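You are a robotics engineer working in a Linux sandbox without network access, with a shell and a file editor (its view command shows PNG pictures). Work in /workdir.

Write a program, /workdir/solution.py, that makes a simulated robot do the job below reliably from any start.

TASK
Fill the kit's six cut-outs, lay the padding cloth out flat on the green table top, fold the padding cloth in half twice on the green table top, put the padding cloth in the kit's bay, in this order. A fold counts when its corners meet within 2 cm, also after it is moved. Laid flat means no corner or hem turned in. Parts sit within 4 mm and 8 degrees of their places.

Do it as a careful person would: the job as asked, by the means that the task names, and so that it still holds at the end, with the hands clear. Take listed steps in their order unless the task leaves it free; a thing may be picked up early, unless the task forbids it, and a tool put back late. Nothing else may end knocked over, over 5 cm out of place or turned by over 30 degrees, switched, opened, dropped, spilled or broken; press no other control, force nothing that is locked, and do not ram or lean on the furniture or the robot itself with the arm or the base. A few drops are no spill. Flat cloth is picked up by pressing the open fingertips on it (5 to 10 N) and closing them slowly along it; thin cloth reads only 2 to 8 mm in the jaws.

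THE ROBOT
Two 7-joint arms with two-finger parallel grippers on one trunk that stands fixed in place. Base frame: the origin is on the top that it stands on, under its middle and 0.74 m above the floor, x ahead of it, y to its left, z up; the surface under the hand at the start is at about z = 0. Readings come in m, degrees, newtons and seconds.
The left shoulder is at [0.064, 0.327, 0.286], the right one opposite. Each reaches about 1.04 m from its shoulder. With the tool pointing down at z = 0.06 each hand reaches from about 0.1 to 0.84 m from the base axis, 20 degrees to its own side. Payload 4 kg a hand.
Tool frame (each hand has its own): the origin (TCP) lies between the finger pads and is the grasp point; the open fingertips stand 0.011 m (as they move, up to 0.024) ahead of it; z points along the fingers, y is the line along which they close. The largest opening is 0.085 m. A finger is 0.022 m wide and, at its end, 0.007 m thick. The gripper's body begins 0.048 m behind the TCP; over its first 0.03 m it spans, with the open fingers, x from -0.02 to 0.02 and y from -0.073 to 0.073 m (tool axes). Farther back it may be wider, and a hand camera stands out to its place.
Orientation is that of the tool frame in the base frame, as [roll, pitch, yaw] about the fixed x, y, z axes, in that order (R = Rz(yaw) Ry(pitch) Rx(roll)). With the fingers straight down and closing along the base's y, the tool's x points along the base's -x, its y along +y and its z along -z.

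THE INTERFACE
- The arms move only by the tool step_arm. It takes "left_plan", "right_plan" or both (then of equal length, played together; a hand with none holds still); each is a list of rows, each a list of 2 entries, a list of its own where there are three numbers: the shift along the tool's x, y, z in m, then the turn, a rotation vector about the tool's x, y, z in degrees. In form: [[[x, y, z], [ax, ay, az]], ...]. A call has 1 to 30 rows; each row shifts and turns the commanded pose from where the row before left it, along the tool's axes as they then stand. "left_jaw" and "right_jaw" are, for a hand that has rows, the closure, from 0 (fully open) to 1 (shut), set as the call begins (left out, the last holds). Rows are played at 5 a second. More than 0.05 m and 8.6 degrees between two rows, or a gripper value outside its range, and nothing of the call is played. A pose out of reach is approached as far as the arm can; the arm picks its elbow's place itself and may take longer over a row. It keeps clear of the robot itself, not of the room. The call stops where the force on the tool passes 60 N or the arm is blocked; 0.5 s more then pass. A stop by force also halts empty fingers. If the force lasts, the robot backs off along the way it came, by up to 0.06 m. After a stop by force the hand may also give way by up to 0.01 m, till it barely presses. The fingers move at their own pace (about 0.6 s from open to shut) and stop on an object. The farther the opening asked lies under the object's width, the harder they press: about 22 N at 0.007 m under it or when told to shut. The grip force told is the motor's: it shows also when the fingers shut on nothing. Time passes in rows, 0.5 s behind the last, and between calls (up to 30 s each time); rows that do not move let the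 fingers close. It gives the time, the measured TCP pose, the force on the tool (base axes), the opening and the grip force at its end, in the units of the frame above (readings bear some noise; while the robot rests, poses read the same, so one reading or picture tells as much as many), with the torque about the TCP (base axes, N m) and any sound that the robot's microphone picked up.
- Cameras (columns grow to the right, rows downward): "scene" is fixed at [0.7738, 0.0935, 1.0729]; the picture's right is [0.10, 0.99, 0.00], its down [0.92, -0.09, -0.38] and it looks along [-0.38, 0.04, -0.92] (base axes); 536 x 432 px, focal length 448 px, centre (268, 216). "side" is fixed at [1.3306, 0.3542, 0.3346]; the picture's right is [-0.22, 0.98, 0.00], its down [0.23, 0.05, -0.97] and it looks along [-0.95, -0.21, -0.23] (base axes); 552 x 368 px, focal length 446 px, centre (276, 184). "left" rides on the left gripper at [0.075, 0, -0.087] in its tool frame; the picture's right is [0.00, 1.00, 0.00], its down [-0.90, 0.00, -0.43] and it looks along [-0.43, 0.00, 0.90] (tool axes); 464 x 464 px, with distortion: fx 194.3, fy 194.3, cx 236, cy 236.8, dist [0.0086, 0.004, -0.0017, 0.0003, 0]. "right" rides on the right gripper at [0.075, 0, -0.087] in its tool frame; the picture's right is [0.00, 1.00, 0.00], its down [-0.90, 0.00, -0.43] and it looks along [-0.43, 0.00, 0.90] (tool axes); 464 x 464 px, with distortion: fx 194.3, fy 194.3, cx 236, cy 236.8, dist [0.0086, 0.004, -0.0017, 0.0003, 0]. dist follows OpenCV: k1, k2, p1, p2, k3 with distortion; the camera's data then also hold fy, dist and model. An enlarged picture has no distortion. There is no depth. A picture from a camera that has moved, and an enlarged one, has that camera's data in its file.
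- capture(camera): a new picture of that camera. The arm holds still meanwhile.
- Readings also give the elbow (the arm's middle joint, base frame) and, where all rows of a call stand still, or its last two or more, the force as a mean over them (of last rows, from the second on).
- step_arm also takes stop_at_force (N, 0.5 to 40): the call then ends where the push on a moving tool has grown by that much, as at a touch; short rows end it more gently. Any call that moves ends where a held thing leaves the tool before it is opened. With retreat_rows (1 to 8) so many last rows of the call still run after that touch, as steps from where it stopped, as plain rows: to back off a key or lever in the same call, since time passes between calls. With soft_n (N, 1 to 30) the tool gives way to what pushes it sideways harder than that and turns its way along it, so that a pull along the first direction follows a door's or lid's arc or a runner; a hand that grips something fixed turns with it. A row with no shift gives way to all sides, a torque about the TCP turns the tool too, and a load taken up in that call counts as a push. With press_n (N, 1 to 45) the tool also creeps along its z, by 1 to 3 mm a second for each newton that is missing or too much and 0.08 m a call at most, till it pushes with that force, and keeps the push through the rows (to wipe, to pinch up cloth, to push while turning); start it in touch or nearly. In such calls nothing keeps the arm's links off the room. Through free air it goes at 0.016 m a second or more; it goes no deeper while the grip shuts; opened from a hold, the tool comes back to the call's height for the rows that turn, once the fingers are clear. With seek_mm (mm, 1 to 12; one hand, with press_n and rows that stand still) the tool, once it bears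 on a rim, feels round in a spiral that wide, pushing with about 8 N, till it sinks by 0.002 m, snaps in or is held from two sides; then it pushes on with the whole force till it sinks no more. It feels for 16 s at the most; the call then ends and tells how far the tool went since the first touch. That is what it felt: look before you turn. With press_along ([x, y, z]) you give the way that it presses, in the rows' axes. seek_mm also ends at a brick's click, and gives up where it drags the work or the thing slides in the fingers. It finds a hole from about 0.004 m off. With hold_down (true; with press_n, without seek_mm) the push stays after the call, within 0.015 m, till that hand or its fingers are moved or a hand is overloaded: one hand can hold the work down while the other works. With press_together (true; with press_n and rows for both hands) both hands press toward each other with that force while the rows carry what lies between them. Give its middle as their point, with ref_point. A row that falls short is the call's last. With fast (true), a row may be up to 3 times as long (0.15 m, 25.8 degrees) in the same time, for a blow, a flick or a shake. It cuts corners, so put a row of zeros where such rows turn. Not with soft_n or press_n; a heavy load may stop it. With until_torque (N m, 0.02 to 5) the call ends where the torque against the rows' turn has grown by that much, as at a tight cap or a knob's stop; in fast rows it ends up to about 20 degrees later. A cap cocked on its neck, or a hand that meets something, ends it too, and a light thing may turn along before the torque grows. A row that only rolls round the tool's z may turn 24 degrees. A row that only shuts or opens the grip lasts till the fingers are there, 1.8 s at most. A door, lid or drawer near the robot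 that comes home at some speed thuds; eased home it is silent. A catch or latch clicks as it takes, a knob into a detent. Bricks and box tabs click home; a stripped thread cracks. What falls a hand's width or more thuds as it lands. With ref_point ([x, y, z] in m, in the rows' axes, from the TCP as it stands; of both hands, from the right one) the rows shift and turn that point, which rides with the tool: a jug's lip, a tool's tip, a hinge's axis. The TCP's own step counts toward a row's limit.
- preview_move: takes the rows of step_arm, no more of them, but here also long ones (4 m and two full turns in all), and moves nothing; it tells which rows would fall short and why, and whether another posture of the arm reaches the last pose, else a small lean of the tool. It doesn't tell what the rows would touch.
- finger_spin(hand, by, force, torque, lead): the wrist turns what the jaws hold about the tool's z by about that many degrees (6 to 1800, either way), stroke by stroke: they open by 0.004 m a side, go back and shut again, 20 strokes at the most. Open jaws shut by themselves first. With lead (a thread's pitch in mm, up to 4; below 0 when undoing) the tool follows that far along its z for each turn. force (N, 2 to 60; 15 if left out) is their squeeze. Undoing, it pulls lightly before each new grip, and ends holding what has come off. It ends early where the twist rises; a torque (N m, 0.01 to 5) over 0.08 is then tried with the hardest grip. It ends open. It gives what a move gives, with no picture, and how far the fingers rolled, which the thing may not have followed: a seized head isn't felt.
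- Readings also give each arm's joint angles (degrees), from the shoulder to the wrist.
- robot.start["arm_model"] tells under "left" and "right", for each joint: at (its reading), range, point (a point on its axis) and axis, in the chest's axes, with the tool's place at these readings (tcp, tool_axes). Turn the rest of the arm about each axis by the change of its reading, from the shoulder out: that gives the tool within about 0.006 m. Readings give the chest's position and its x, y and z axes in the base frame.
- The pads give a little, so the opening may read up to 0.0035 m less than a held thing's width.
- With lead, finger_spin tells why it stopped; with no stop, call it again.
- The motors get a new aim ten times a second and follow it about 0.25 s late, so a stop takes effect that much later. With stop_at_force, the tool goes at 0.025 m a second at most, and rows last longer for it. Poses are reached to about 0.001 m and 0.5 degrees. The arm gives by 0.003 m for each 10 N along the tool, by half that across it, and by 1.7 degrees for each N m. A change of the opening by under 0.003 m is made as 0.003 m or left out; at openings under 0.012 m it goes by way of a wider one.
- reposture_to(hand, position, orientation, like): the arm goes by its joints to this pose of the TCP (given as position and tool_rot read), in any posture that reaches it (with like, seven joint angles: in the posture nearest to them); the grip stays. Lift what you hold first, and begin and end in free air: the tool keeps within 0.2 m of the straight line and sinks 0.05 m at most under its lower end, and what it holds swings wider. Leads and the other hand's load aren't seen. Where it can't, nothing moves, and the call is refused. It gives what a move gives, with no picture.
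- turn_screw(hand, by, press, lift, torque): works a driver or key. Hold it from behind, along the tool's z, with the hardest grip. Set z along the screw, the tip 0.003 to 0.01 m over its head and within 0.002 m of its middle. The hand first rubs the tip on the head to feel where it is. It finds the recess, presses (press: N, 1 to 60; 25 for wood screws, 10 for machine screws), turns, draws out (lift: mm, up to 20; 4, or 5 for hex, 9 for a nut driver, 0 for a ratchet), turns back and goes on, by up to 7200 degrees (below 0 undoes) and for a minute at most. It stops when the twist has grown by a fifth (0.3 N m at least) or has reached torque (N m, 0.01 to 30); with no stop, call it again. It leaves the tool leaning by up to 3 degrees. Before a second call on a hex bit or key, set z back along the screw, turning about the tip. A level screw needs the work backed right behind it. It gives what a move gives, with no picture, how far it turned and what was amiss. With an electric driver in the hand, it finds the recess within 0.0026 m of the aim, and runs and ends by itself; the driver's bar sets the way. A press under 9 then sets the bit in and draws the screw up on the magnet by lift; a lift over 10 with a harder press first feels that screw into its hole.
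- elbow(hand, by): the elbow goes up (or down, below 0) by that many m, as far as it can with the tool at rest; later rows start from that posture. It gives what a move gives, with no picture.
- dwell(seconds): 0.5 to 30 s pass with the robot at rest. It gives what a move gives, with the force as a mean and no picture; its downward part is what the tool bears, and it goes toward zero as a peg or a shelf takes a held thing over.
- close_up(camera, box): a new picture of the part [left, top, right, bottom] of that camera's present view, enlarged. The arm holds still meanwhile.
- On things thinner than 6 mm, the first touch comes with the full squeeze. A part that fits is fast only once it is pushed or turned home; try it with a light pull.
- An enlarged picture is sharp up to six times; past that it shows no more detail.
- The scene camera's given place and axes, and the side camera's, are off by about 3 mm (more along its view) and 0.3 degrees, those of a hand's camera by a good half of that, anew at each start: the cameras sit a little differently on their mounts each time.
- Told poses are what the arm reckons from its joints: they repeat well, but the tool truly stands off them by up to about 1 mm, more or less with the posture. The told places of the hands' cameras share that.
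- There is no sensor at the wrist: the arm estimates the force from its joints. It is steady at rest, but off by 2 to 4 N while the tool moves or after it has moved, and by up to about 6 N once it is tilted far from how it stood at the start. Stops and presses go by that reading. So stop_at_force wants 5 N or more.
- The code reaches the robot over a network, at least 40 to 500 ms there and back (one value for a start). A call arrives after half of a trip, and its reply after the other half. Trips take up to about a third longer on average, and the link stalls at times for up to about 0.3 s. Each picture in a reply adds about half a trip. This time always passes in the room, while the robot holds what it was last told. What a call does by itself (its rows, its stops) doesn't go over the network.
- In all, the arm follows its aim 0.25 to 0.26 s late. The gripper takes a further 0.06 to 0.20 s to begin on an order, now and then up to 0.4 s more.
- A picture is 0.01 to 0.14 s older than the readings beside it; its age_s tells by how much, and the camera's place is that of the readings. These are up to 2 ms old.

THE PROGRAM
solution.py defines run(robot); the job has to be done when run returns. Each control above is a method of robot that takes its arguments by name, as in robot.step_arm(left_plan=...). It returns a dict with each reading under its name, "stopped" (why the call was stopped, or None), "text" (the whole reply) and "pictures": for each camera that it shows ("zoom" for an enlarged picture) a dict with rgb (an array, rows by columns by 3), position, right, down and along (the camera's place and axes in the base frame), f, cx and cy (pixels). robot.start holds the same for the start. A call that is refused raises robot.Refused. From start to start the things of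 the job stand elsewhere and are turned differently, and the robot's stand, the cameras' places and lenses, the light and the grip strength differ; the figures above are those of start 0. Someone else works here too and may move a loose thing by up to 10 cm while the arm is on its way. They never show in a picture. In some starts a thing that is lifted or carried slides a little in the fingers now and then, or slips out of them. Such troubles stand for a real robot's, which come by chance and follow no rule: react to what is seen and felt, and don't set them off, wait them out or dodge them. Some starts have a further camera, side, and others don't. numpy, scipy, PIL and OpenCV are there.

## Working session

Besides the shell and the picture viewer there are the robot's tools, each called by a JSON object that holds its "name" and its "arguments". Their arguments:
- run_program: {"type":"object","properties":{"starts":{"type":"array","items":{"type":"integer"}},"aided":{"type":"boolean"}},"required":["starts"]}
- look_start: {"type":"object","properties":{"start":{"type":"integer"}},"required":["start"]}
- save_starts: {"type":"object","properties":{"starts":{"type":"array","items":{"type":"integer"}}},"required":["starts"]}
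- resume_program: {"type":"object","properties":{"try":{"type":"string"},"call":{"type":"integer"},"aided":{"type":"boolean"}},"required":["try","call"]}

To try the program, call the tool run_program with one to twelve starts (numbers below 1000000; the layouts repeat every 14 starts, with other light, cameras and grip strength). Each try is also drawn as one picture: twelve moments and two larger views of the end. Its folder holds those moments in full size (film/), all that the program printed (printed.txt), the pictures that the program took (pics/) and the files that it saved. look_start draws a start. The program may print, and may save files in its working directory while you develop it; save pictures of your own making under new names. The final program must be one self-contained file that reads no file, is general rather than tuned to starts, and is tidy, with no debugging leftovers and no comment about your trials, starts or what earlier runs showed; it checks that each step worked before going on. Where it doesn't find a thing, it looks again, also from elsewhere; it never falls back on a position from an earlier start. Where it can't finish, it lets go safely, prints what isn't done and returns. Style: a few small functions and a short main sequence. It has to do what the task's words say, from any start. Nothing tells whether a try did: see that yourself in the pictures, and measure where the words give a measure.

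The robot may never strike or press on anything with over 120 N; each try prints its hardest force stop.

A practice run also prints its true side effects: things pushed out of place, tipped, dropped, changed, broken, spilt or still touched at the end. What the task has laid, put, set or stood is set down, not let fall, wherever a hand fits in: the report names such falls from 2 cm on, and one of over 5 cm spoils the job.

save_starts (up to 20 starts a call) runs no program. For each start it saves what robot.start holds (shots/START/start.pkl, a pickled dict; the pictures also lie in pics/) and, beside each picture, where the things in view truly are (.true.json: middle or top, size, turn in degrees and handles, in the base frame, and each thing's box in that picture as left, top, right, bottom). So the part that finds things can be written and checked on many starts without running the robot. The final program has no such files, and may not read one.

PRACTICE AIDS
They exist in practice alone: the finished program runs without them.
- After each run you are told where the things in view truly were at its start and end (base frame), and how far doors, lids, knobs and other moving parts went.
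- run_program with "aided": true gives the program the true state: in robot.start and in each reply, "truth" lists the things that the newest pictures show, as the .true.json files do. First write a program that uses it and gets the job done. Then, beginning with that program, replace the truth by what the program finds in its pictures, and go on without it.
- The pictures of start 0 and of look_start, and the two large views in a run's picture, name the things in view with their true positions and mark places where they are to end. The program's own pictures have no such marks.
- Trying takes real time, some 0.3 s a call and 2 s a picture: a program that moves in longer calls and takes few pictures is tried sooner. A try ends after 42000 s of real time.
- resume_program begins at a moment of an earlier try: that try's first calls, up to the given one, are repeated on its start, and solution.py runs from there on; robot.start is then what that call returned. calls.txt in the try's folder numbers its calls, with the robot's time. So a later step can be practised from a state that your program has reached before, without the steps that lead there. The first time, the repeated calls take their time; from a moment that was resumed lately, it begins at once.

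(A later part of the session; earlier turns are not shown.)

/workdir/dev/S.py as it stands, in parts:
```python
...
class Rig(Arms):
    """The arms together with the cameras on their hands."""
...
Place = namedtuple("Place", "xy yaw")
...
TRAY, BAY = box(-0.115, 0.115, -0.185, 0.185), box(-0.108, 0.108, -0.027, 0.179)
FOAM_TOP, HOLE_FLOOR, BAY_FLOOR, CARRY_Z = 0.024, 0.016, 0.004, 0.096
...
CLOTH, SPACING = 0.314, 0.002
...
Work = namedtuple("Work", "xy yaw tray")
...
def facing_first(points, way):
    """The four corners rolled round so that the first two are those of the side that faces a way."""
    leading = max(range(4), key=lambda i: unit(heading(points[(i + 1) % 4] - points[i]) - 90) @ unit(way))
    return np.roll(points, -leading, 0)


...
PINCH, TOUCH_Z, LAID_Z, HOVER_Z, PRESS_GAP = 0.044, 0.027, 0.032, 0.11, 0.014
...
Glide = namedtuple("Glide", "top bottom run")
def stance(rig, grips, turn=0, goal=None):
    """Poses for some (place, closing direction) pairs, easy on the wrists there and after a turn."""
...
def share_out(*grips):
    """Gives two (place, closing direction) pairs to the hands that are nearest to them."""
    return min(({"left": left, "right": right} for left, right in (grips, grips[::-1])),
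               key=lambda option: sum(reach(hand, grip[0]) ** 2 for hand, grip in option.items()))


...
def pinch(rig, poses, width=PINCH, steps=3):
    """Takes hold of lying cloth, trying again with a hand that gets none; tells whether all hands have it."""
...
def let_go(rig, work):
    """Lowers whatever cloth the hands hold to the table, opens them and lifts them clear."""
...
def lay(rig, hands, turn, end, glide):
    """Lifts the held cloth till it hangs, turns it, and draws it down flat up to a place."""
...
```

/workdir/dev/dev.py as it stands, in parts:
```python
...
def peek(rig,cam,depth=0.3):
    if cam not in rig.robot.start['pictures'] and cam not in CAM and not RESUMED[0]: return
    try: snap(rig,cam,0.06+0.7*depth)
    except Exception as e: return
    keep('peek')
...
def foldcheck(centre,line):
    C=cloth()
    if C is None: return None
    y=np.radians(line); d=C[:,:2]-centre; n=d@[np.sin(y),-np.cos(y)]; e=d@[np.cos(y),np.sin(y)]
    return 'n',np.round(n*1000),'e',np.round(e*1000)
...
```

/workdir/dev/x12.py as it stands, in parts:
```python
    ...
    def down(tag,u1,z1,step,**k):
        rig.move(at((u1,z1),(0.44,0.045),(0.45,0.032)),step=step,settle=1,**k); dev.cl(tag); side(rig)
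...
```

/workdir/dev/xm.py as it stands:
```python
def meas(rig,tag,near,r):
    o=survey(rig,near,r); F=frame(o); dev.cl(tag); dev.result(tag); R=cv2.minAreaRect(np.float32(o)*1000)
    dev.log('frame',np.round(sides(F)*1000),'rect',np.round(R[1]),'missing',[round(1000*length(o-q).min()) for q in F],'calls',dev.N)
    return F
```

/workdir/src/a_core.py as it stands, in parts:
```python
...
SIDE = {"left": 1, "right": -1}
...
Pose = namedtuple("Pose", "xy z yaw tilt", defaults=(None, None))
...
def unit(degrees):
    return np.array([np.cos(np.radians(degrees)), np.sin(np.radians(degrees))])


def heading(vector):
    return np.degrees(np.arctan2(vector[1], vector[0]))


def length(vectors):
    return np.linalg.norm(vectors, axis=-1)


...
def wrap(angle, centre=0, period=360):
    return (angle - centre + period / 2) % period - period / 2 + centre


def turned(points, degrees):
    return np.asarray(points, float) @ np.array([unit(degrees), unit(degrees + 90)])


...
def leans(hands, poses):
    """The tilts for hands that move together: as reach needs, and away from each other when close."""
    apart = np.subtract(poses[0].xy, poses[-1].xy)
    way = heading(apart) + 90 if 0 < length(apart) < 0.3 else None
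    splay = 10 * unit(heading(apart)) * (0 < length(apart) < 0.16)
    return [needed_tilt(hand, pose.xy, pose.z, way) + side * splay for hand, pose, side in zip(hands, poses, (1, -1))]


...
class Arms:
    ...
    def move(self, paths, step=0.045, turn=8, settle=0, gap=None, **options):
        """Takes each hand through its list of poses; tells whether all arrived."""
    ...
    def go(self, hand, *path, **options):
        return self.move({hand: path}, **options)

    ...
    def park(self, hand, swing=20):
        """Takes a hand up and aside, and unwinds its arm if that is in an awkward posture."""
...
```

```bash
cd /workdir && cat src/f_hands.py src/g_spread.py src/h_fold.py
```

```text
# ---------------------------------------------------------------- handling the cloth

PINCH, TOUCH_Z, LAID_Z, HOVER_Z, PRESS_GAP = 0.044, 0.027, 0.032, 0.11, 0.014

# Hanging cloth meets the table while the hands glide from the height top to the height bottom,
# on a run so long that its lower edge trails out and is not tucked under.
Glide = namedtuple("Glide", "top bottom run")


def stance(rig, grips, turn=0, goal=None):
    """Poses for some (place, closing direction) pairs, easy on the wrists there and after a turn."""
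    options = []
    for flips in itertools.product((90, -90), repeat=len(grips)):
        poses = {hand: Pose(xy, TOUCH_Z, fitting_yaw(hand, xy, closing + flip))
                 for (hand, (xy, closing)), flip in zip(grips.items(), flips)}
        cost = sum(strain(hand, xy, yaw) + strain(hand, xy if goal is None else goal, yaw + turn)
                   for hand, (xy, _, yaw, _) in poses.items())
        bodies = [np.array([xy, xy - 0.08 * unit(yaw)]) for xy, _, yaw, _ in poses.values()]
        if len(bodies) == 2:
            cost += 3000 * max(0.115 - length(bodies[0][:, None] - bodies[1]).min(), 0) ** 2
        options.append((cost, poses))
    return min(options, key=lambda option: option[0])[1]


def share_out(*grips):
    """Gives two (place, closing direction) pairs to the hands that are nearest to them."""
    return min(({"left": left, "right": right} for left, right in (grips, grips[::-1])),
               key=lambda option: sum(reach(hand, grip[0]) ** 2 for hand, grip in option.items()))


def come_down(rig, poses, gap):
    """Brings the fingertips just over the table; tells whether all hands got there."""
    centre = np.mean([pose.xy for pose in poses.values()], 0)
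    for hand, pose in poses.items():
        aside = (len(poses) - 1) * max(0.11 - length(pose.xy - centre), 0) * unit(heading(pose.xy - centre))
        rig.rise([hand], HOVER_Z)
        rig.travel(hand, Pose(pose.xy + aside, (rig.pose(hand).z + HOVER_Z) / 2, pose.yaw), gap=gap)
    return (rig.move({hand: [pose._replace(z=HOVER_Z), pose._replace(z=pose.z + 0.035)] for hand, pose in poses.items()})
            and rig.move({hand: [pose] for hand, pose in poses.items()}, step=0.015))


def holding(rig, hands):
    return all(0.001 < rig.gap(hand) < 0.016 for hand in hands)


def gather(rig, hands, width, steps, force):
    """Presses the open fingertips on the cloth and closes them slowly along it."""
    rig.grip(hands, width, rows=5, press_n=force)
    dev.log("  pressed", [(h, rig.pose(h).z, rig.force(h)[2], rig.pose(h).tilt) for h in hands])  #dev
    for gap in np.linspace(width, 0.005, steps + 1)[1:]:
        rig.grip(hands, gap, rows=2, press_n=force)
    rig.move({hand: [rig.pose(hand)._replace(z=rig.pose(hand).z + 0.0022)] for hand in hands})
    rig.grip(hands, 0, rows=2)
    dev.log("  pinched", [(h, rig.gap(h), rig.reading[h + "_grasp_force"], rig.pose(h).z, rig.pose(h).xy, rig.pose(h).yaw) for h in hands])  #dev


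def pinch(rig, poses, width=PINCH, steps=3):
    """Takes hold of lying cloth, trying again with a hand that gets none; tells whether all hands have it."""
    if not come_down(rig, poses, width):
        return False
    empty = list(poses)
    for force in (8, 10):
        gather(rig, empty, width, steps, force)
        empty = [hand for hand in poses if not holding(rig, [hand])]
        if not empty:
            dev.cl("pinched")  #dev
            return True
        rig.rise(empty, TOUCH_Z + 0.012)
        rig.move({hand: [poses[hand]] for hand in empty}, step=0.003, gap=width)
    return False


def let_go(rig, work):
    """Lowers whatever cloth the hands hold to the table, opens them and lifts them clear."""
    hands = [hand for hand in SIDE if holding(rig, [hand])]
    if len(hands) == 1 and rig.pose(hands[0]).z > 0.12:
        rig.park(OTHER[hands[0]])
        rig.travel(hands[0], Pose(work.xy, rig.pose(hands[0]).z), step=0.03)
    if any(rig.pose(hand).z > 0.06 for hand in hands):
        rig.move({hand: [Pose(rig.pose(hand).xy, 0.05)] for hand in hands}, step=0.02)
    shut = [hand for hand in SIDE if rig.gap(hand) < 0.017 and rig.pose(hand).z < 0.25]
    if shut:
        rig.grip(shut, 0.03)
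    rig.rise(SIDE, HOVER_Z, step=0.02)


def lay(rig, hands, turn, end, glide):
    """Lifts the held cloth till it hangs, turns it, and draws it down flat up to a place."""
    held = {hand: rig.pose(hand) for hand in hands}
    centre, way = np.mean([pose.xy for pose in held.values()], 0), unit(end.yaw)
    start = end.xy - (glide.run + 0.95 * (glide.bottom - LAID_Z)) * way

    def through(stops, **options):
        paths = {hand: [Pose(xy + turned(pose.xy - centre, turn * share), z, pose.yaw + turn * share)
                        for xy, z, share in stops] for hand, pose in held.items()}
        rig.move(paths, **options)
        return holding(rig, hands) and all(length(rig.pose(hand).xy - paths[hand][-1].xy) < 0.04 for hand in hands)

    first, high = min(0.3, 0.25 * glide.top / length(start - centre)), glide.top + 0.02
    lift = [(centre + (start - centre) * first * share, max(high * share, *(pose.z for pose in held.values())), 0) for share in (0.5, 1)]
    carry = [(centre + (start - centre) * (first + (1 - first) * share), high, share) for share in (0.25, 0.5, 0.75, 1)]
    draw = [(start + glide.run * way, glide.bottom, 1), (end.xy - 0.01 * way, LAID_Z + 0.012, 1), (end.xy, LAID_Z, 1)]
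    hanging = through(lift + carry + [(start, glide.top, 1)], step=0.01 + high / 18, settle=4)
    dev.log("  gaps", [rig.gap(h) for h in hands]); dev.cl("hang"); dev.peek(rig, "side", high)  #dev
    done = hanging and through(draw, step=high / 10, settle=1)
    dev.cl("laid")  #dev
    return done


# ---------------------------------------------------------------- laying the cloth out flat

def tip_pose(hand, corner, over=False):
    """The pose that pinches a corner; drawn out from there, the cloth turns over or it doesn't."""
    xy = corner.tip + 0.03 * inward(corner)
    return Pose(xy, TOUCH_Z, fitting_yaw(hand, xy, heading(inward(corner)) + 180 * (not over)))


def take_up(rig, work, outline, misses):
    """Pinches a point of the heaped cloth that sticks out; gives the hand that has it, or None."""
    options = []
    for corner, hand, over in itertools.product(corners(outline), SIDE, (True, False)):
        pose = tip_pose(hand, corner, over)
        room = min(length(pose.xy), *(reach(each, pose.xy) for each in SIDE), 0.12 + clearance(work.tray, pose.xy))
        cost = abs(corner.angle - 85) / 40 - 25 * length(corner.tip - outline.mean(0)) + 30 * max(0.17 - room, 0)
        cost += 3 * abs(reach(hand, pose.xy) - 0.45) + strain(hand, pose.xy, pose.yaw) / 2 - 2 * over
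        cost += 3 * sum(length(pose.xy - miss) < 0.03 for miss in misses)
        if 0.24 < reach(hand, pose.xy) < 0.72:
            options.append((cost, hand, pose))
    if not options:
        raise Failed("the cloth lies where no hand gets at it")
    _, hand, pose = min(options, key=lambda option: option[0])
    rig.park(OTHER[hand])
    dev.log("take", hand, pose.xy, pose.yaw, dev.which(pose.xy))  #dev
    if pinch(rig, {hand: pose}):
        return hand
    misses.append(pose.xy)
    return None


def draw_out(rig, work, hand):
    """Hangs the cloth from one hand and draws it along the table; gives the corner that trails."""
    lane, yaw = np.array([0, SIDE[hand]]), 180 - 90 * SIDE[hand]
    centre = work.xy + (0.01, 0)
    rig.go(hand, Pose(rig.pose(hand).xy, 0.14), step=0.025)
    if not holding(rig, [hand]):
        return None
    rig.travel(hand, Pose(centre, 0.42, yaw), Pose(centre - 0.2 * lane, 0.44, yaw), step=0.035, settle=5)
    dev.log("  gap", rig.gap(hand)); dev.cl("hang"); dev.peek(rig, "side")  #dev
    if holding(rig, [hand]):
        rig.go(hand, *[Pose(centre + along * lane, z) for along, z in ((-0.1, 0.38), (0.2, 0.06), (0.22, 0.045))], step=0.03)
    dev.cl("drawn")  #dev
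    if not holding(rig, [hand]):
        return None
    outline = view_cloth(rig, OTHER[hand], centre - 0.05 * lane, 0.2, SIDE[hand] * 45)
    found = [] if outline is None else corners(outline)
    return max(found, key=lambda corner: length(corner.tip - rig.pose(hand).xy), default=None)


def unfurl(rig, work, outline, misses):
    """Lays the cloth down hanging from a corner and a far hem, which leaves a whole hem free."""
    hand = take_up(rig, work, outline, misses)
    for _ in range(3):
        corner = hand and draw_out(rig, work, hand)
        if not corner:
            return
        other, held = OTHER[hand], rig.pose(hand).xy
        dev.log("trailing", corner.tip, corner.angle, length(corner.tip - held), dev.which(corner.tip), [wrap(heading(w) - heading(held - corner.tip)) for w in (corner.behind, corner.ahead)])  #dev
        if length(corner.tip - held) > 0.35:
            xy = corner.tip + 0.062 * min(corner.behind, corner.ahead, key=lambda way: way[0])
            xy += 0.02 * unit(heading(held - xy))
            if pinch(rig, stance(rig, {other: (xy, heading(held - xy) + 90)})):
                line = rig.pose("left").xy - rig.pose("right").xy
                lay(rig, SIDE, wrap(90 - heading(line)), Place(np.array([work.xy[0] - 0.08, 0.02]), 180), Glide(0.3, 0.26, 0.08))
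            return
        let_go(rig, work)
        rig.park(hand)
        hand = other if pinch(rig, {other: tip_pose(other, corner)}) else None


def free_hem(outline, facing):
    """How unlike a whole hem the likeliest edge is, and its two corners; one that faces a way is preferred."""
    options = []
    for first, second in itertools.permutations(corners(outline), 2):
        chord = second.tip - first.tip
        between = np.roll(outline, -first.index, 0)[:(second.index - first.index) % len(outline)]
        if 0.24 < length(chord) < 0.33 and len(between) * SPACING < 0.42:
            bends = [abs(wrap(heading(way) - heading(chord))) for way in (first.ahead, -second.behind)]
            cost = (abs(first.angle - 90) + abs(second.angle - 90) + sum(bends) / 2) / 40
            cost += abs(length(chord) - 0.305) / 0.03 + abs(cross(between - first.tip, chord)).max() / 0.025
            cost += (1 - unit(heading(chord) - 90) @ facing) / 2
            options.append((cost, first, second))
    return min(options, key=lambda option: option[0], default=(np.inf, None, None))


def tauten(rig):
    """Lifts a held hem and draws it straight, with a little slack left; tells whether both hands still have it."""
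    def apart(span, z):
        line, centre = (rig.pose("left").xy + sign * rig.pose("right").xy for sign in (-1, 1))
        return {hand: [Pose((centre + side * span * unit(heading(line))) / 2, z)] for hand, side in SIDE.items()}

    def span():
        return length(rig.pose("left").xy - rig.pose("right").xy)

    rig.move(apart(span() - 0.02, 0.1), step=0.02, settle=1)
    if holding(rig, SIDE) and span() < CLOTH - 0.055 and not rig.move(apart(CLOTH - 0.045, 0.1), step=0.004, stop_at_force=7):
        rig.move(apart(span() - 0.008, 0.1))
    dev.log("  span", span())  #dev
    return holding(rig, SIDE)


def lay_open(rig, work, first, second):
    """Takes the cloth up by the two corners of a hem and lays it down open; gives the way its far hem faces."""
    grips = share_out(*[(corner.tip + 0.017 * (corner.ahead + corner.behind), heading(along))
                        for corner, along in ((first, first.ahead), (second, second.behind))])
    facing = heading(second.tip - first.tip) - 90
    turn = wrap(work.yaw + 90 - heading(grips["left"][0] - grips["right"][0]))
    way = work.yaw + 180 * (abs(wrap(facing + turn - work.yaw)) > 90)
    dev.log("hem", first.tip, second.tip, first.angle, second.angle, dev.which(first.tip), dev.which(second.tip), "way", way, "turn", turn)  #dev
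    end = Place(work.xy + (CLOTH / 2 - 0.017) * unit(way), way)
    if (pinch(rig, stance(rig, grips, turn, work.xy), 0.042) and tauten(rig)
            and lay(rig, SIDE, turn, end, Glide(0.305, 0.245, 0.12))):
        rig.grip(SIDE, 0, rows=4, press_n=4)
        wider = {hand: [Pose(rig.pose(hand).xy + 0.026 * SIDE[hand] * unit(work.yaw + 90), rig.pose(hand).z)] for hand in SIDE}
        rig.move(wider, step=0.01, gap=0.052, press_n=4)
        rig.rise(SIDE, HOVER_Z, step=0.02)
    return -unit(way)


def brush_corner(rig, tip, centre):
    """Holds the cloth down with one hand while the other brushes a curled corner outward."""
    out = unit(heading(tip - centre))
    start, anchor = tip - 0.065 * out, centre - 0.06 * out
    poses = stance(rig, share_out((start, heading(out)), (anchor, heading(out))))
    hand = min(SIDE, key=lambda each: length(poses[each].xy - start))
    poses[hand] = poses[hand]._replace(z=TOUCH_Z + 0.002)
    if come_down(rig, poses, PRESS_GAP):
        rig.grip([OTHER[hand]], PRESS_GAP, rows=4, press_n=4, hold_down=True)
        rig.go(hand, Pose(tip + 0.012 * out, poses[hand].z), step=0.008)
    dev.cl("brushed")  #dev
    rig.rise([hand], HOVER_Z, step=0.02)
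    rig.rise(SIDE, HOVER_Z, step=0.02)


def stretch_hem(rig, first, second):
    """Presses on the two ends of a hem and draws them apart."""
    along = heading(second - first)
    inset = turned([(0.017, 0.015), (-0.017, 0.015)], along)
    poses = stance(rig, share_out((first + inset[0], along), (second + inset[1], along)))
    by = max(CLOTH - length(second - first), 0) + 0.012
    if come_down(rig, poses, PRESS_GAP):
        rig.grip(SIDE, PRESS_GAP, rows=4, press_n=4)
        rig.move({hand: [Pose(pose.xy + by / 2 * unit(heading(pose.xy - poses[OTHER[hand]].xy)), rig.pose(hand).z)]
                  for hand, pose in poses.items()}, step=0.004, settle=1, press_n=4)
    rig.rise(SIDE, 0.06, step=0.012)
    dev.cl("stretched %.0f" % (by * 1000))  #dev


def smooth(rig, work, outline):
    """Takes curls and bumps out of the open cloth; gives its outline and whether it then lies flat."""
    stretched, brushed = {}, []
    while area(outline) > 0.84 * CLOTH ** 2:
        square, ends = (facing_first(points, work.yaw) for points in (frame(outline), tips(outline)))
        missing, hems = length(square - ends), sides(ends)
        dev.log("frame", np.round(sides(square) * 1000), np.round(length(square[:2] - square[2:]) * 1000), "hems", np.round(hems * 1000), "missing", np.round(missing * 1000))  #dev
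        slack = [i for i in np.argsort(hems) if stretched.get(i, 0) + 0.004 < hems[i] < CLOTH - 0.006]
        worst = missing.argmax()
        if missing[worst] > 0.018:
            if missing[worst] > 0.07 or worst in brushed:
                break
            brushed.append(worst)
            brush_corner(rig, square[worst], square.mean(0))
        elif slack and all(hems[i] > CLOTH - 0.02 or i in slack for i in stretched):
            stretched[slack[0]] = hems[slack[0]]
            stretch_hem(rig, ends[slack[0]], ends[(slack[0] + 1) % 4])
        else:
            return outline, hems.min() > CLOTH - 0.015
        outline = survey(rig, middle(outline))
        dev.cl("survey area %.2f" % (area(outline) / CLOTH ** 2))  #dev
    return outline, False


def spread(rig, work):
    """Opens the cloth out flat and square on the table; gives its corners."""
    misses, facing = [], unit(0) / 2
    for attempt in range(dev.TRIES):
        outline = survey(rig, work.xy)
        dev.cl("SURVEY %d area %.2f" % (attempt, area(outline) / CLOTH ** 2))  #dev
        outline, flat = smooth(rig, work, outline)
        if flat:
            return frame(outline)
        cost, first, second = free_hem(outline, facing)
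        dev.log("hem cost", cost)  #dev
        if cost < 3.5 and area(outline) > 0.38 * CLOTH ** 2:
            facing = lay_open(rig, work, first, second)
        else:
            unfurl(rig, work, outline, misses)
            facing = unit(0) / 2
        let_go(rig, work)
    raise Failed("the cloth could not be laid out flat")


# ---------------------------------------------------------------- folding and packing

FOLD_PINCH = 0.048


def slip_off(rig, hands, way):
    """Lets a laid fold out of the jaws without pushing its top layer back."""
    poses = {hand: rig.pose(hand) for hand in hands}
    rig.move({hand: [Pose(pose.xy + 0.006 * unit(way), pose.z)] for hand, pose in poses.items()}, gap=0.018, settle=3)
    rig.move({hand: [Pose(pose.xy + 0.016 * unit(way), pose.z + 0.04)] for hand, pose in poses.items()}, step=0.01)
    dev.cl("released")  #dev


def fold(rig, work, points, way):
    """Lifts the cloth by its middle line, so that the halves hang together, and lays it down again."""
    a, b, c, d = facing_first(points, way)
    centre, line = points.mean(0), heading(b + c - a - d)
    apart = (length(b + c - a - d) / 4 - 0.021) * unit(line)
    poses = stance(rig, share_out((centre + apart, line + 90), (centre - apart, line + 90)))
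    end = Place(centre + (0.125 + (work.xy - centre) @ unit(way)) * unit(way), way)
    dev.log("fold at", centre, line, dev.foldcheck(centre, line))  #dev
    if pinch(rig, poses, FOLD_PINCH, 6) and lay(rig, SIDE, wrap(way + 90 - line), end, Glide(0.18, 0.145, 0.14)):
        slip_off(rig, SIDE, way)
    let_go(rig, work)


def pack(rig, work, points, variant):
    """Takes the folded cloth by its last fold and draws it over the bay's wall into the bay."""
    tray, (a, b, c, d) = work.tray, facing_first(points, work.tray.yaw)
    facing = heading(b - a) - 90
    xy = (a + b) / 2 - (0.008, 0.018)[variant] * unit(facing)
    wall = tray.xy + turned((-0.115, BAY.mean(0)[1]), tray.yaw)
    pose = stance(rig, {"left": (xy, facing + 90 * variant)}, 0, wall)["left"]
    yaw, way = pose.yaw + wrap(tray.yaw - facing), unit(tray.yaw)
    path = [Pose(wall + ahead * way, z, yaw) for ahead, z in
            ((-0.07, 0.06), (-0.025, 0.09), (0.03, 0.09), (0.11, 0.065), (0.187, BAY_FLOOR + LAID_Z + 0.003))]
    if pinch(rig, {"left": pose}, FOLD_PINCH, 6):
        rig.go("left", pose._replace(xy=xy + 0.02 * unit(facing), z=0.05), *path[:3], step=0.015); dev.cl("wall"); dev.peek(rig, "side", 0.15)  #dev
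        rig.go("left", *path[3:], step=0.015, settle=1); dev.cl("in"); dev.peek(rig, "side", 0.15)  #dev
        slip_off(rig, ["left"], tray.yaw)
    let_go(rig, work)
```

```bash
cd /workdir && cat dev/build.sh dev/x7.py dev/xm.py dev/x13.py dev/last.sh dev/sm.sh dev/vw.py; ls dev
```

```text
#!/bin/bash
# build.sh MAIN : library parts + a main file, with dev hooks
cd /workdir; { echo "import sys; sys.path.insert(0,'/workdir/dev'); import dev"; cat src/[a-y]_*.py; } > dev/S.py
cat dev/S.py $1 > solution.py; python3 -m py_compile solution.py

def parts(rig,tray):
    calibrate(rig,tray)
    for kind in KINDS:
        for rows in (ROWS,ROWS[::-1]):
            dev.log('FILL',kind.name,rows[0])
            try: tray=fill(rig,tray,kind,rows)
            except Failed as e: dev.log('FAILED',e); rig.grip(SIDE,0.06); rig.park('left'); rig.park('right')
    return tray
def run(robot):
    rig=Rig(robot); dev.RESUMED[0]=robot.start['time']>1; rig.park('right'); rig.park('left')
    V=int(abs(robot.start['right_position'][2])*1e4)
    try:
        tray=find_tray(rig); dev.YAW[0]=wrap(tray.yaw,10,90)
        if not dev.RESUMED[0]: tray=parts(rig,tray)
        rig.park('left'); dev.log('CLOTH calls',dev.N,'real',dev.time.time()-dev.T0)
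        work=work_place(rig,tray); dev.log('work',work[:2],'variant',V%2)
        F=spread(rig,work); dev.log('FLAT calls',dev.N); dev.cl('FLAT')
        def meas(tag,near,r):
            o=survey(rig,near,r); F=frame(o); dev.cl(tag); dev.result(tag); R=cv2.minAreaRect(np.float32(o)*1000)
            dev.log('frame',np.round(sides(F)*1000),'rect',np.round(R[1]),'missing',[round(1000*length(o-q).min()) for q in F],'calls',dev.N)
            if max(R[1])>(340 if tag=='fold1' else 190) or min(R[1])>190: raise Failed('bad '+tag)
            return F
        fold(rig,work,F,work.yaw,1); F=meas('fold1',F.mean(0)+0.02*unit(work.yaw),0.24)
        fold(rig,work,F,work.yaw+90,2); F=meas('fold2',F.mean(0)+0.02*unit(work.yaw+90),0.2)
        pack(rig,work,F,work.yaw+90,V%2); F=meas('bay',tray.xy+turned(BAY.mean(0),tray.yaw),0.2); rig.park('left')
    except Failed as e: dev.log('FAILED',e)
    dev.log('real',dev.time.time()-dev.T0)

def meas(rig,tag,near,r):
    o=survey(rig,near,r); F=frame(o); dev.cl(tag); dev.result(tag); R=cv2.minAreaRect(np.float32(o)*1000)
    dev.log('frame',np.round(sides(F)*1000),'rect',np.round(R[1]),'missing',[round(1000*length(o-q).min()) for q in F],'calls',dev.N)
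    return F

def meas(rig,tag,near,r):
    o=survey(rig,near,r); F=frame(o); dev.cl(tag); dev.result(tag); R=cv2.minAreaRect(np.float32(o)*1000)
    dev.log('frame',np.round(sides(F)*1000),'rect',np.round(R[1]),'missing',[round(1000*length(o-q).min()) for q in F],'calls',dev.N)
    return F
def run(robot):
    rig=Rig(robot); dev.RESUMED[0]=True; dev.YAW[0]=45
    tray=Place(np.array([0.594,0.311]),45); work=Work(dev.uv(0.3,-0.19),45,tray)
    F=meas(rig,'fold1',work.xy+0.045*unit(tray.yaw+90),0.24)
    a,b,c,d=facing_first(F,45); centre,line=F.mean(0),heading(b+c-a-d)
    end=Place(dev.uv(0.44,-0.124),45)
    if pinch(rig,stance(rig,{'left':(centre,line+90)}),FOLD_PINCH,6) and lay(rig,['left'],wrap(135-line),end,Glide(0.185,0.145,0.14)):
        dev.peek(rig,'side',0.1); slip_off(rig,['left'],45)
    let_go(rig,work)
    F=meas(rig,'fold2',dev.uv(0.36,-0.124),0.2)
    pack(rig,work,F,0); F=meas(rig,'bay',tray.xy+turned(BAY.mean(0),tray.yaw),0.2)
#!/bin/bash
d=$(ls -d /workdir/runs/* | tail -1); echo $d; cat $d/log.txt | cut -c1-220; tail -1 $d/calls.txt; date
#!/bin/bash
# sm.sh RUN [pattern] : compact summary of the cloth stage
for d in $(ls -d /workdir/runs/$1_* | sort -t t -k3 -n); do echo "== $(basename $d) $(tail -1 $d/calls.txt) $(tail -1 $d/printed.txt | cut -c1-150)"; grep -E "${2:-FAILED|CLOTH|SURVEY|RESULT|short|stopped|FLAT|real}" $d/log.txt | sed -E 's/(\([-0-9]+ [-0-9]+ [-0-9]+\) ){4}//' | cut -c1-${3:-130}; done
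# vw.py COLS SIZE [tags] run...   montage of kept cloth views
import sys; sys.path.insert(0,'/workdir/dev')
from S import *
import glob,os
def tile(r,size,name):
    if r['tag']=='peek':
        im=np.asarray(r['pic']['rgb']); h,w=im.shape[:2]; k=size/max(h,w); o=np.zeros((size,size,3),np.uint8); im=cv2.resize(im,(int(w*k),int(h*k)),interpolation=cv2.INTER_AREA); o[:im.shape[0],:im.shape[1]]=im
    else:
        p=Picture(r['pic']); c=r['c']; half=r['half']
        if r.get('outline') is not None and os.environ.get('FIT','1')=='1':
            c=middle(r['outline']); half=length(r['outline']-c).max()+0.025
        g=np.dstack(np.meshgrid(np.arange(size),np.arange(size)))*(2*half/size)-half
        xy=c+np.dstack([g[...,1],g[...,0]])   # x down, y right
        o=np.exp(np.nan_to_num(p.colours(raised(xy,r.get('z',0.002)),0.4))); o=np.clip(o*215/np.percentile(o[...,0],97),0,255).astype(np.uint8).copy()
        px=lambda q:tuple(np.round((np.array(q[:2])-c+half)[::-1]*size/2/half).astype(int).tolist())
        if r.get('outline') is not None and os.environ.get('OUT','1')=='1':
            for q in r['outline'][::4]: cv2.circle(o,px(q),0,(0,0,255),-1)
            for k in corners(r['outline']): cv2.circle(o,px(k.tip),2,(0,255,255),-1)
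        for t in r['truth'] or []:
            if t['name']=='padding cloth':
                for i,q in enumerate(t['own_corners']): cv2.circle(o,px(q),1,(255,0,0),-1); cv2.putText(o,str(i),px(q),0,0.4,(255,0,0),1)
    cv2.putText(o,'%s t%d'%(name,r['reading']['time']),(2,11),0,0.4,(255,255,255),1); return o
cols,size,tags=int(sys.argv[1]),int(sys.argv[2]),sys.argv[3].split(',')
T=[]
for a in sys.argv[4:]:
    a,_,sl=a.partition('@')
    for d in sorted(glob.glob('/workdir/runs/'+a),key=lambda d:(d.split('_start')[0],int(d.split('start')[-1]))):
        L=[r for r in dev.load(d) if r['tag'] in tags]
        if sl: L=eval('L[%s]'%sl); L=L if isinstance(L,list) else [L]
        T+=[tile(r,size,d.split('start')[-1]) for r in L]
        if os.environ.get('ROW'): T+=[T[0]*0]*(-len(T)%cols)
T+=[T[0]*0]*(-len(T)%cols)
dev.save('/workdir/dev/m1.png',np.vstack([np.hstack(T[i:i+cols]) for i in range(0,len(T),cols)]))
S.py
__pycache__
aided_parts.py
build.sh
cl.py
counter
dev.py
last.sh
lib.py
m1.png
m2.png
mont.py
old_e_cloth.py
sm.sh
t1.py
t10.py
t11.py
t12.py
t13.py
t2.py
t3.py
t4.py
t5.py
t6.py
t7.py
t8.py
t9.py
vw.py
x1.py
x10.py
x11.py
x12.py
x13.py
x2.py
x3.py
x4.py
x5.py
x6.py
x7.py
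x8.py
x9.py
xm.py
zm.sh
```

```bash
cd /workdir && cat dev/dev.py; cat runs/065*/log.txt | cut -c1-260; cat runs/064*/log.txt | cut -c1-260; cat runs/065*/printed.txt | tail -30
```

```text
import numpy as np, pickle, time, cv2
truth=None; T0=time.time(); arms=None; N=[0]; last=None
np.set_printoptions(precision=4,suppress=True,linewidth=200)
def fmt(a):
    if isinstance(a,(float,np.floating)): return '%.4g'%a
    if isinstance(a,(tuple,list)): return '['+' '.join(map(fmt,a))+']'
    if isinstance(a,dict): return '{'+' '.join(f'{k}:{fmt(v)}' for k,v in a.items())+'}'
    return str(a)
def log(*a):
    with open('log.txt','a') as f: print('%5.0f'%(arms.reading['time'] if arms else 0),*map(fmt,a),file=f)
def called(a,control,reply):
    global truth,arms,last
    arms=a; N[0]+=1
    if 'truth' in reply: truth=reply['truth']
    if control in('close_up','capture'): last=list(reply['pictures'].values())[0]
    if reply['stopped'] and 'as was asked' not in reply['stopped']: log('   stopped:',reply['stopped'][:130])
def things(name): return [t for t in truth or [] if t['name']==name]
def keep(tag,**k):
    r={x:v for x,v in arms.reading.items() if x not in('pictures','text','truth')}
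    with open('data.pkl','ab') as f: pickle.dump(dict(tag=tag,pic=last,truth=truth,reading=r,**k),f)
def load(d):
    L=[]
    with open(d+'/data.pkl','rb') as f:
        while True:
            try: L.append(pickle.load(f))
            except EOFError: return L
def save(name,rgb): cv2.imwrite(name,np.clip(rgb,0,255).astype(np.uint8)[...,::-1] if rgb.ndim==3 else np.clip(rgb,0,255).astype(np.uint8))
def short(a,paths):
    for h,p in paths.items():
        q=a.pose(h); e=np.linalg.norm(np.hstack(q)[:3]-np.hstack(p[-1][:2]))
        if e>0.0135: log('   short',h,e,np.hstack(p[-1][:2]),p[-1].yaw,'at',np.hstack(q),a.reading[h+'_joint angles'])
PARTS=('lashing coil','small cam buckle','edge guard')
def nearest(xy):
    L=[t for t in truth or [] if t['name'] in PARTS]
    if not L: return None
    t=min(L,key=lambda t:np.linalg.norm(np.array(t['centre'][:2])-xy)); return t['centre'],t['yaw'],t['tilt']
def inhand(rig,h):
    p=rig.pose(h); t=nearest(p.xy)
    if t is None: return None
    d=np.array(t[0][:2])-p.xy; y=np.radians(p.yaw); return np.round(1000*np.array([d@[np.cos(y),np.sin(y)],d@[-np.sin(y),np.cos(y)],p.z-t[0][2]]),1),t[2]
def cloth():
    t=things('padding cloth'); return np.array(t[0]['own_corners']) if t else None
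YAW=[45]
def cl(tag=''):
    t=things('padding cloth')
    if not t: log('  #',tag,'not in view'); return None
    t=t[0]; C=np.array(t['own_corners']); y=np.radians(YAW[0]); U=np.c_[C[:,:2]@[np.cos(y),np.sin(y)],C[:,:2]@[-np.sin(y),np.cos(y)],C[:,2]]
    d=lambda i,j:int(round(1000*np.linalg.norm(C[i]-C[j])))
    log('  #',tag,' '.join('(%d %d %d)'%tuple(np.round(p*1000)) for p in U),'open',t['lies_open'],'top',t['top_z'],'sides',[d(i,(i+1)%4) for i in range(4)],'diag',[d(0,2),d(1,3)]); return C
def snap(rig,cam='scene',rad=0.24,c=None):
    p=rig.call('capture',camera=cam)['pictures'][cam] if cam not in CAM else CAM[cam]; CAM[cam]=p
    if c is None:
        t=things('padding cloth'); c=t[0]['centre'] if t else [0.33,0.04,0]
    d=np.array(c)-p['position']; z=d@p['along']; u=p['cx']+p['f']*(d@p['right'])/z; v=p['cy']+p['f']*(d@p['down'])/z; k=p['f']*rad/z; H,W=p['rgb'].shape[:2]
    rig.call('close_up',camera=cam,box=[float(np.clip(x,0,n)) for x,n in((u-k,W),(v-k,H),(u+k,W),(v+k,H))])
CAM={}
def uv(u,v): y=np.radians(YAW[0]); return u*np.array([np.cos(y),np.sin(y)])+v*np.array([-np.sin(y),np.cos(y)])
LASTC=[None]
def which(xy):
    C=cloth()
    if C is None: return None
    d=np.linalg.norm(C[:,:2]-xy,axis=1); return 'c%d@%dmm'%(d.argmin(),d.min()*1000)
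TRIES=7
def peek(rig,cam,depth=0.3):
    if cam not in rig.robot.start['pictures'] and cam not in CAM and not RESUMED[0]: return
    try: snap(rig,cam,0.06+0.7*depth)
    except Exception as e: return
    keep('peek')
RESUMED=[False]
def foldcheck(centre,line):
    C=cloth()
    if C is None: return None
    y=np.radians(line); d=C[:,:2]-centre; n=d@[np.sin(y),-np.cos(y)]; e=d@[np.cos(y),np.sin(y)]
    return 'n',np.round(n*1000),'e',np.round(e*1000)
def result(tag):
    C=cloth()
    if C is None: return log('RESULT',tag,'not seen')
    D=np.linalg.norm(C[:,None]-C,axis=2)*1000
    if tag=='fold1': log('RESULT',tag,sorted(np.round(D[np.triu_indices(4,1)]))[:2])
    else: log('RESULT',tag,'max',round(D.max()))
def variant():
    import os
    p='/workdir/dev/counter'; n=int(open(p).read()); open(p,'w').write(str(n+1)); return n
  955   # fold1 (462 -205 11) (149 -203 13) (146 -200 1) (462 -205 5) open 0.53 top 0.013 sides [313 13 316 6] diag [316 313]
  955 RESULT fold1 [6 13]
  955 frame [318. 160. 318. 161.] rect [324. 164.] missing [3 3 1 0] calls [6]
  963   pressed [[left 0.0231 8.1 [-0.3511  0.356 ]]]
  974   pinched [[left 0.0048 22.8 0.0262 [0.3096 0.1237] 134.5]]
  974   # pinched (420 -229 13) (176 -210 13) (173 -208 1) (420 -229 5) open 0.42 top 0.043 sides [245 13 248 8] diag [249 245]
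  978   gaps [0.0048]
  978   # hang (231 -190 37) (164 -188 23) (176 -196 20) (194 -206 30) open 0.09 top 0.177 sides [68 15 23 40] diag [57 36]
  983   # laid (346 -226 7) (301 -193 16) (300 -197 3) (314 -205 6) open 0.28 top 0.029 sides [56 13 17 38] diag [54 21]
  986   # released (345 -226 7) (301 -193 16) (300 -197 2) (314 -205 6) open 0.28 top 0.024 sides [56 14 17 38] diag [54 21]
  998   # fold2 (345 -226 7) (301 -193 16) (300 -197 2) (314 -205 6) open 0.28 top 0.024 sides [56 14 17 38] diag [54 21]
  998 RESULT fold2 max 56
  998 frame [170. 166. 159. 200.] rect [174. 192.] missing [35 4 6 6] calls [32]
 1006   pressed [[left 0.0235 7.5 [0.1001 0.4359]]]
 1021   pinched [[left 0.0068 8.3 0.0273 [0.4026 0.2364] 140.7]]
 1021   # pinched (354 -222 7) (313 -187 15) (310 -190 2) (325 -199 6) open 0.28 top 0.022 sides [55 14 17 37] diag [54 19]
 1024   # wall (461 -222 6) (428 -186 16) (426 -189 2) (434 -197 6) open 0.24 top 0.078 sides [50 14 12 37] diag [48 16]
 1028   # in (589 -221 7) (566 -187 24) (565 -190 10) (571 -196 12) open 0.27 top 0.031 sides [45 14 8 32] diag [39 16]
 1031   # released (589 -221 8) (566 -186 23) (566 -190 10) (571 -196 12) open 0.28 top 0.024 sides [45 13 8 32] diag [40 15]
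 1041   # bay (589 -221 8) (566 -186 23) (566 -190 10) (571 -196 12) open 0.28 top 0.024 sides [45 13 8 32] diag [40 15]
 1041 RESULT bay max 45
 1041 frame [162. 158. 197. 165.] rect [167. 190.] missing [2 6 4 27] calls [57]
  887   # flat (464 -352 3) (151 -351 8) (153 -39 13) (465 -42 10) open 0.98 top 0.013 sides [313 312 311 310] diag [441 440]
  887 RESULT flat max 441
  887 frame [317. 317. 313. 314.] rect [320. 319.] missing [1 2 1 2] calls [6]
  887 fold at [0.3575 0.0761] -134.9 [n [-153. -151.  160.  157.] e [-157.  156.  153. -158.]]
  902   pressed [[left 0.0227 8.8 [-0.2828 -0.001 ]] [right 0.0226 9.5 [-0.2814 -0.2843]]]
  914   pinched [[left 0.0024 22.6 0.0256 [0.4556 0.1727] 225.2] [right 0.0024 22.8 0.0257 [ 0.2611 -0.0191] 225.2]]
  914   # pinched (464 -339 2) (151 -333 8) (153 -57 12) (467 -63 10) open 0.89 top 0.017 sides [313 276 314 277] diag [420 416]
  918   gaps [0.0024 0.0024]
  918   # hang (462 -324 11) (149 -309 13) (153 -287 15) (462 -299 13) open 0.08 top 0.169 sides [314 22 309 25] diag [312 313]
  923   # laid (462 -206 11) (148 -204 13) (147 -201 1) (462 -206 5) open 0.5 top 0.023 sides [314 12 315 6] diag [316 313]
  926   # released (462 -205 11) (149 -203 13) (146 -200 1) (462 -205 5) open 0.53 top 0.013 sides [313 13 316 6] diag [316 313]
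  945   # fold1 (462 -205 11) (149 -203 13) (146 -200 1) (462 -205 5) open 0.53 top 0.013 sides [313 13 316 6] diag [316 313]
  945 RESULT fold1 [6 13]
  945 frame [318. 160. 318. 162.] rect [324. 164.] missing [4 2 0 1] calls [35]
  945 fold at [0.3088 0.1241] 134.9 [n [ 156. -157. -160.  156.] e [-74. -73. -70. -74.]]
  958    short right 0.02057 [0.3508 0.082  0.062 ] 314.9 at [  0.3598   0.0838   0.0804 315.0701   9.7328 -12.0521] [28.3 44.5 -26.7 93.9 4.5 42.5 84.2]
  960    short right 0.01395 [0.3598 0.0838 0.11  ] None at [  0.3587   0.089    0.1229 315.643    8.1904  -9.934 ] [31.4 40.3 -25.2 90.4 4.5 49.6 82]
  961    short right 0.09928 [0.3587 0.089  0.3   ] None at [  0.3615   0.0797   0.2012 315.0995  -3.0682   7.4096] [50.4 36 -12.5 77.3 14.2 72.9 69.4]
  963    stopped: stopped in row 5 (right hand): the force on the tool passed its limit at 62 N (the readings are from after the stop) (hand on the 
  963 reposture right [48.8 31.8 -6.9 83.6 16.2 68.2 56.2]
  973 reposture left [-47.5 47.1 -79.9 55.3 48.7 106.3 -10.2]
  985   # fold2 (462 -205 11) (149 -203 13) (146 -200 1) (462 -205 5) open 0.53 top 0.013 sides [313 13 316 6] diag [316 313]
  985 RESULT fold2 max 316
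  985 frame [318. 160. 318. 161.] rect [323. 163.] missing [4 2 1 1] calls [52]
  993   pressed [[left 0.0223 8.4 [0.3548 0.3523]]]
 1004   pinched [[left 0.0029 22.5 0.0262 [0.417  0.2301] 134.6]]
 1004   # pinched (481 -181 30) (173 -204 13) (170 -202 1) (484 -184 3) open 0.49 top 0.031 sides [310 12 314 27] diag [312 312]
 1007   # wall (574 -175 90) (297 -218 14) (294 -215 1) (581 -151 31) open 0.45 top 0.091 sides [291 14 296 64] diag [296 292]
 1011   # in (738 -172 41) (443 -218 14) (439 -216 1) (675 -149 5) open 0.44 top 0.043 sides [299 14 245 75] diag [304 242]
 1014   # released (741 -188 5) (443 -218 14) (439 -216 1) (675 -151 6) open 0.46 top 0.029 sides [299 14 245 76] diag [303 242]
 1024   # bay (741 -188 5) (443 -218 14) (439 -216 1) (675 -151 6) open 0.46 top 0.029 sides [299 14 245 76] diag [303 242]
 1024 RESULT bay max 303
 1024 frame [328. 170. 252. 166.] rect [308. 170.] missing [3 25 4 5] calls [79]
```

```bash
cd /workdir && cat > src/h_fold.py <<'EOF'


# ---------------------------------------------------------------- folding and packing

FOLD_PINCH = 0.048


def slip_off(rig, hands, way):
    """Lets a laid fold out of the jaws without pushing its top layer back."""
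    poses = {hand: rig.pose(hand) for hand in hands}
    rig.move({hand: [Pose(pose.xy + 0.006 * unit(way), pose.z)] for hand, pose in poses.items()}, gap=0.018, settle=3)
    rig.move({hand: [Pose(pose.xy + 0.016 * unit(way), pose.z + 0.04)] for hand, pose in poses.items()}, step=0.01)
    dev.cl("released")  #dev


def fold(rig, work, points, inset, end):
    """Lifts the cloth by the line that halves its first side, so that the halves hang together, and lays it down."""
    a, b, c, d = points
    centre, line = points.mean(0), heading(b + c - a - d)
    apart = (length(b + c - a - d) / 4 - inset) * unit(line)
    turn = wrap(end.yaw + 90 - line, 0, 180)
    poses = stance(rig, share_out((centre + apart, line + 90), (centre - apart, line + 90)), turn, end.xy)
    dev.log("fold at", centre, line, dev.foldcheck(centre, line))  #dev
    if pinch(rig, poses, FOLD_PINCH, 6) and lay(rig, SIDE, turn, end, Glide(0.18, 0.145, 0.14)):
        dev.peek(rig, "side", 0.12)  #dev
        slip_off(rig, SIDE, end.yaw)
    let_go(rig, work)


def track(start, end):
    """Places along a smooth curve between two places, each turned the way that the curve runs there."""
    pull, t = length(end.xy - start.xy) / 3, np.linspace(0, 1, 13)[:, None]
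    knots = start.xy, start.xy + pull * unit(start.yaw), end.xy - pull * unit(end.yaw), end.xy
    points = sum(ways * t ** i * (1 - t) ** (3 - i) * knot for i, (ways, knot) in enumerate(zip((1, 3, 3, 1), knots)))
    return [Place(xy, heading(way)) for xy, way in zip(points, np.gradient(points, axis=0))][1:-1] + [end]


def pack(rig, work, points):
    """Takes the folded cloth by its last fold and draws it along the table and over the bay's wall."""
    tray, (a, b, _, _) = work.tray, points
    facing, way, lead = heading(b - a) - 90, unit(tray.yaw), CLOTH / 4 - 0.006
    wall = tray.xy + turned((-0.115, BAY.mean(0)[1]), tray.yaw)
    pose = stance(rig, {"left": ((a + b) / 2 - 0.008 * unit(facing), facing)}, wrap(tray.yaw - facing), wall)["left"]
    centres = track(Place(pose.xy - lead * unit(facing), facing), Place(wall + 0.03 * way, tray.yaw))
    path = []
    for xy, yaw in centres + [Place(wall + 0.114 * way, tray.yaw)]:
        xy = xy + lead * unit(yaw)
        z = np.interp((xy - wall) @ way, (-0.09, -0.025, 0.03, 0.11, 0.187), (0.048, 0.09, 0.09, 0.065, BAY_FLOOR + LAID_Z + 0.003))
        path.append(Pose(xy, z, pose.yaw + wrap(yaw - facing)))
    rig.park("right")
    if pinch(rig, {"left": pose}, FOLD_PINCH, 6):
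        rig.go("left", *path[:5], step=0.015); dev.cl("way"); dev.peek(rig, "side", 0.15)  #dev
        rig.go("left", *path[5:9], step=0.015); dev.cl("wall"); dev.peek(rig, "side", 0.15)  #dev
        path = path[9:]  #dev
        if rig.go("left", *path, step=0.015, settle=1):
            dev.cl("in"); dev.peek(rig, "side", 0.15)  #dev
            slip_off(rig, ["left"], tray.yaw)
    let_go(rig, work)
EOF
sed -i 's/    splay = 10 \* unit(heading(apart)) \* (0 < length(apart) < 0.16)/    splay = 5 * unit(heading(apart)) * (0 < length(apart) < 0.16)/' src/a_core.py
cat dev/xm.py > dev/x14.py; cat >> dev/x14.py <<'EOF'
def run(robot):
    rig=Rig(robot); dev.RESUMED[0]=True; dev.YAW[0]=45
    tray=Place(np.array([0.594,0.311]),45); work=Work(dev.uv(0.3,-0.19),45,tray)
    F=meas(rig,'flat',work.xy,0.27)
    end=Place(work.xy+0.04*unit(work.yaw+90),work.yaw+90)
    fold(rig,work,facing_first(F,end.yaw),0.021,end)
    F=meas(rig,'fold1',end.xy-0.08*unit(end.yaw),0.24)
    end=Place(work.xy+0.085*unit(45),55)
    fold(rig,work,facing_first(F,work.yaw),0.014,end)
    F=meas(rig,'fold2',end.xy-0.08*unit(end.yaw),0.2)
    pack(rig,work,facing_first(F,end.yaw)); F=meas(rig,'bay',tray.xy+turned(BAY.mean(0),tray.yaw),0.2)
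EOF
dev/build.sh dev/x14.py; ls runs | tail -5
```

```text
063_start7
063_start8
063_start9
064_start12
065_start12
```

{"name": "resume_program", "arguments": {"try": "063_start12", "call": 460, "aided": true}}

```text
start 12: the program ran to its end; ended at 1056 s after 92 calls; force stops 0; side effects: none; picture: runs/066_start12/film.png
truly, at the start (base frame, m): lashing coil middle [0.582, 0.028, 0.013], turned 34.0 degrees; small cam buckle middle [0.339, 0.238, 0.01], turned -117.0 degrees; edge guard middle [0.484, 0.169, 0.018], turned 58.0 degrees; lashing coil middle [0.416, 0.09, 0.013], turned 34.0 degrees; small cam buckle middle [0.384, -0.038, 0.01], turned 72.0 degrees; edge guard middle [0.272, 0.083, 0.018], turned -133.0 degrees; padding cloth middle [0.203, -0.084, 0.022], its own corners [[0.136, -0.167, 0.007], [0.233, -0.132, 0.001], [0.299, -0.092, 0.001], [0.157, -0.015, 0.001]], 21% lying open; green table top top [0.276, 0.163, 0.0], turned 45.0 degrees; kit's bay top [0.54, 0.365, 0.004], turned 45.0 degrees; leaflet middle [0.383, 0.561, 0.133], turned 41.0 degrees; kit tray middle [0.594, 0.311, 0.012], turned 45.0 degrees
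truly, at the end (base frame, m): lashing coil middle [0.647, 0.165, 0.029], turned 19.0 degrees; small cam buckle middle [0.698, 0.216, 0.026], turned 45.0 degrees; edge guard middle [0.746, 0.264, 0.034], turned 45.0 degrees; lashing coil middle [0.598, 0.214, 0.029], turned 19.0 degrees; small cam buckle middle [0.649, 0.265, 0.026], turned 45.0 degrees; edge guard middle [0.697, 0.311, 0.034], turned 45.0 degrees; padding cloth middle [0.544, 0.37, 0.009], its own corners [[0.55, 0.268, 0.009], [0.541, 0.267, 0.023], [0.541, 0.264, 0.009], [0.538, 0.266, 0.005]], 27% lying open; green table top top [0.276, 0.163, 0.0], turned 45.0 degrees; kit's bay top [0.54, 0.365, 0.004], turned 45.0 degrees; leaflet middle [0.383, 0.561, 0.133], turned 41.0 degrees; kit tray middle [0.594, 0.311, 0.012], turned 45.0 degrees
```

```bash
cd /workdir && dev/last.sh; python3 dev/vw.py 5 300 cloth,peek '066_*'
```

```text
/workdir/runs/066_start12
  888   # flat (464 -352 3) (151 -351 8) (153 -39 13) (465 -42 10) open 0.98 top 0.013 sides [313 312 311 310] diag [441 440]
  888 RESULT flat max 441
  888 frame [317. 317. 314. 313.] rect [320. 319.] missing [0 3 2 2] calls [6]
  888 fold at [0.3573 0.0761] -134.9 [n [-154. -151.  160.  157.] e [-157.  156.  153. -158.]]
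  903   pressed [[left 0.0227 8 [-0.2828 -0.1414]] [right 0.023 8.7 [ 0.0712 -0.0702]]]
  918   pinched [[left 0.0024 22.6 0.0257 [0.4541 0.1733] 224.9] [right 0.004 3.4 0.0259 [ 0.2616 -0.019 ] 225.2]]
  918   # pinched (465 -337 2) (151 -333 8) (153 -57 12) (467 -61 10) open 0.89 top 0.017 sides [314 276 313 277] diag [419 417]
  923   gaps [0.0024 0.0024]
  923   # hang (455 -416 13) (143 -392 13) (146 -367 17) (454 -380 14) open 0.1 top 0.169 sides [313 25 308 35] diag [313 311]
  928   # laid (458 -290 11) (145 -291 13) (143 -288 1) (457 -289 5) open 0.49 top 0.023 sides [313 12 315 6] diag [316 313]
  931   # released (458 -290 11) (144 -291 13) (143 -288 1) (457 -289 5) open 0.5 top 0.013 sides [314 12 315 6] diag [316 313]
  950   # fold1 (458 -290 11) (144 -291 13) (143 -288 1) (457 -289 5) open 0.5 top 0.013 sides [314 12 315 6] diag [316 313]
  950 RESULT fold1 [6 12]
  950 frame [319. 160. 317. 161.] rect [323. 163.] missing [3 3 1 1] calls [36]
  950 fold at [0.3661 0.059 ] 135.5 [n [ 157. -157. -158.  156.] e [-74. -73. -70. -73.]]
  962   pressed [[left 0.0233 8.7 [-3.7025  3.6512]] [right 0.0238 8.1 [ 3.5118 -3.8467]]]
  979   pinched [[left 0.0035 22.9 0.0268 [0.3194 0.1046] 135.3] [right 0.0064 11.7 0.0271 [0.414  0.0139] 135.8]]
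  979   # pinched (443 -285 12) (166 -285 13) (163 -286 1) (443 -284 5) open 0.45 top 0.022 sides [277 13 281 7] diag [281 277]
  984   gaps [0.0035 0.0059]
  984   # hang (175 -298 14) (146 -305 15) (158 -299 7) (159 -298 7) open 0.07 top 0.171 sides [31 16 2 18] diag [19 17]
  989   # laid (281 -292 5) (261 -286 18) (257 -287 4) (260 -282 1) open 0.25 top 0.029 sides [24 14 6 24] diag [24 18]
  993   # released (281 -291 5) (261 -286 18) (258 -286 4) (260 -281 1) open 0.27 top 0.019 sides [25 14 6 24] diag [24 18]
 1011   # fold2 (281 -291 5) (261 -286 18) (258 -286 4) (260 -281 1) open 0.27 top 0.019 sides [25 14 6 24] diag [24 18]
 1011 RESULT fold2 max 25
 1011 frame [162. 161. 163. 171.] rect [164. 170.] missing [9 1 2 2] calls [65]
 1018   pressed [[left 0.0229 8.2 [0.0938 0.6642]]]
 1034   pinched [[left 0.0059 7.9 0.0271 [0.4142 0.146 ] 145.7]]
 1034   # pinched (290 -291 5) (272 -285 17) (268 -286 4) (269 -281 1) open 0.26 top 0.022 sides [22 14 7 23] diag [22 17]
 1036   # way (426 -252 5) (409 -249 18) (404 -252 5) (403 -247 1) open 0.23 top 0.07 sides [22 14 6 23] diag [21 18]
 1039   # wall (479 -219 5) (460 -214 17) (459 -216 4) (459 -211 1) open 0.23 top 0.079 sides [24 13 5 22] diag [21 16]
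 1043   # in (578 -200 9) (570 -194 24) (569 -197 9) (567 -192 5) open 0.25 top 0.029 sides [18 15 6 14] diag [10 19]
 1046   # released (578 -199 9) (571 -194 23) (569 -196 9) (569 -192 5) open 0.27 top 0.023 sides [17 14 5 13] diag [10 18]
 1056   # bay (578 -199 9) (571 -194 23) (569 -196 9) (569 -192 5) open 0.27 top 0.023 sides [17 14 5 13] diag [10 18]
 1056 RESULT bay max 18
 1056 frame [161. 160. 164. 164.] rect [166. 164.] missing [4 0 2 1] calls [92]
552 1056.0 s close_up
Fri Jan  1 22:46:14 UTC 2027
```

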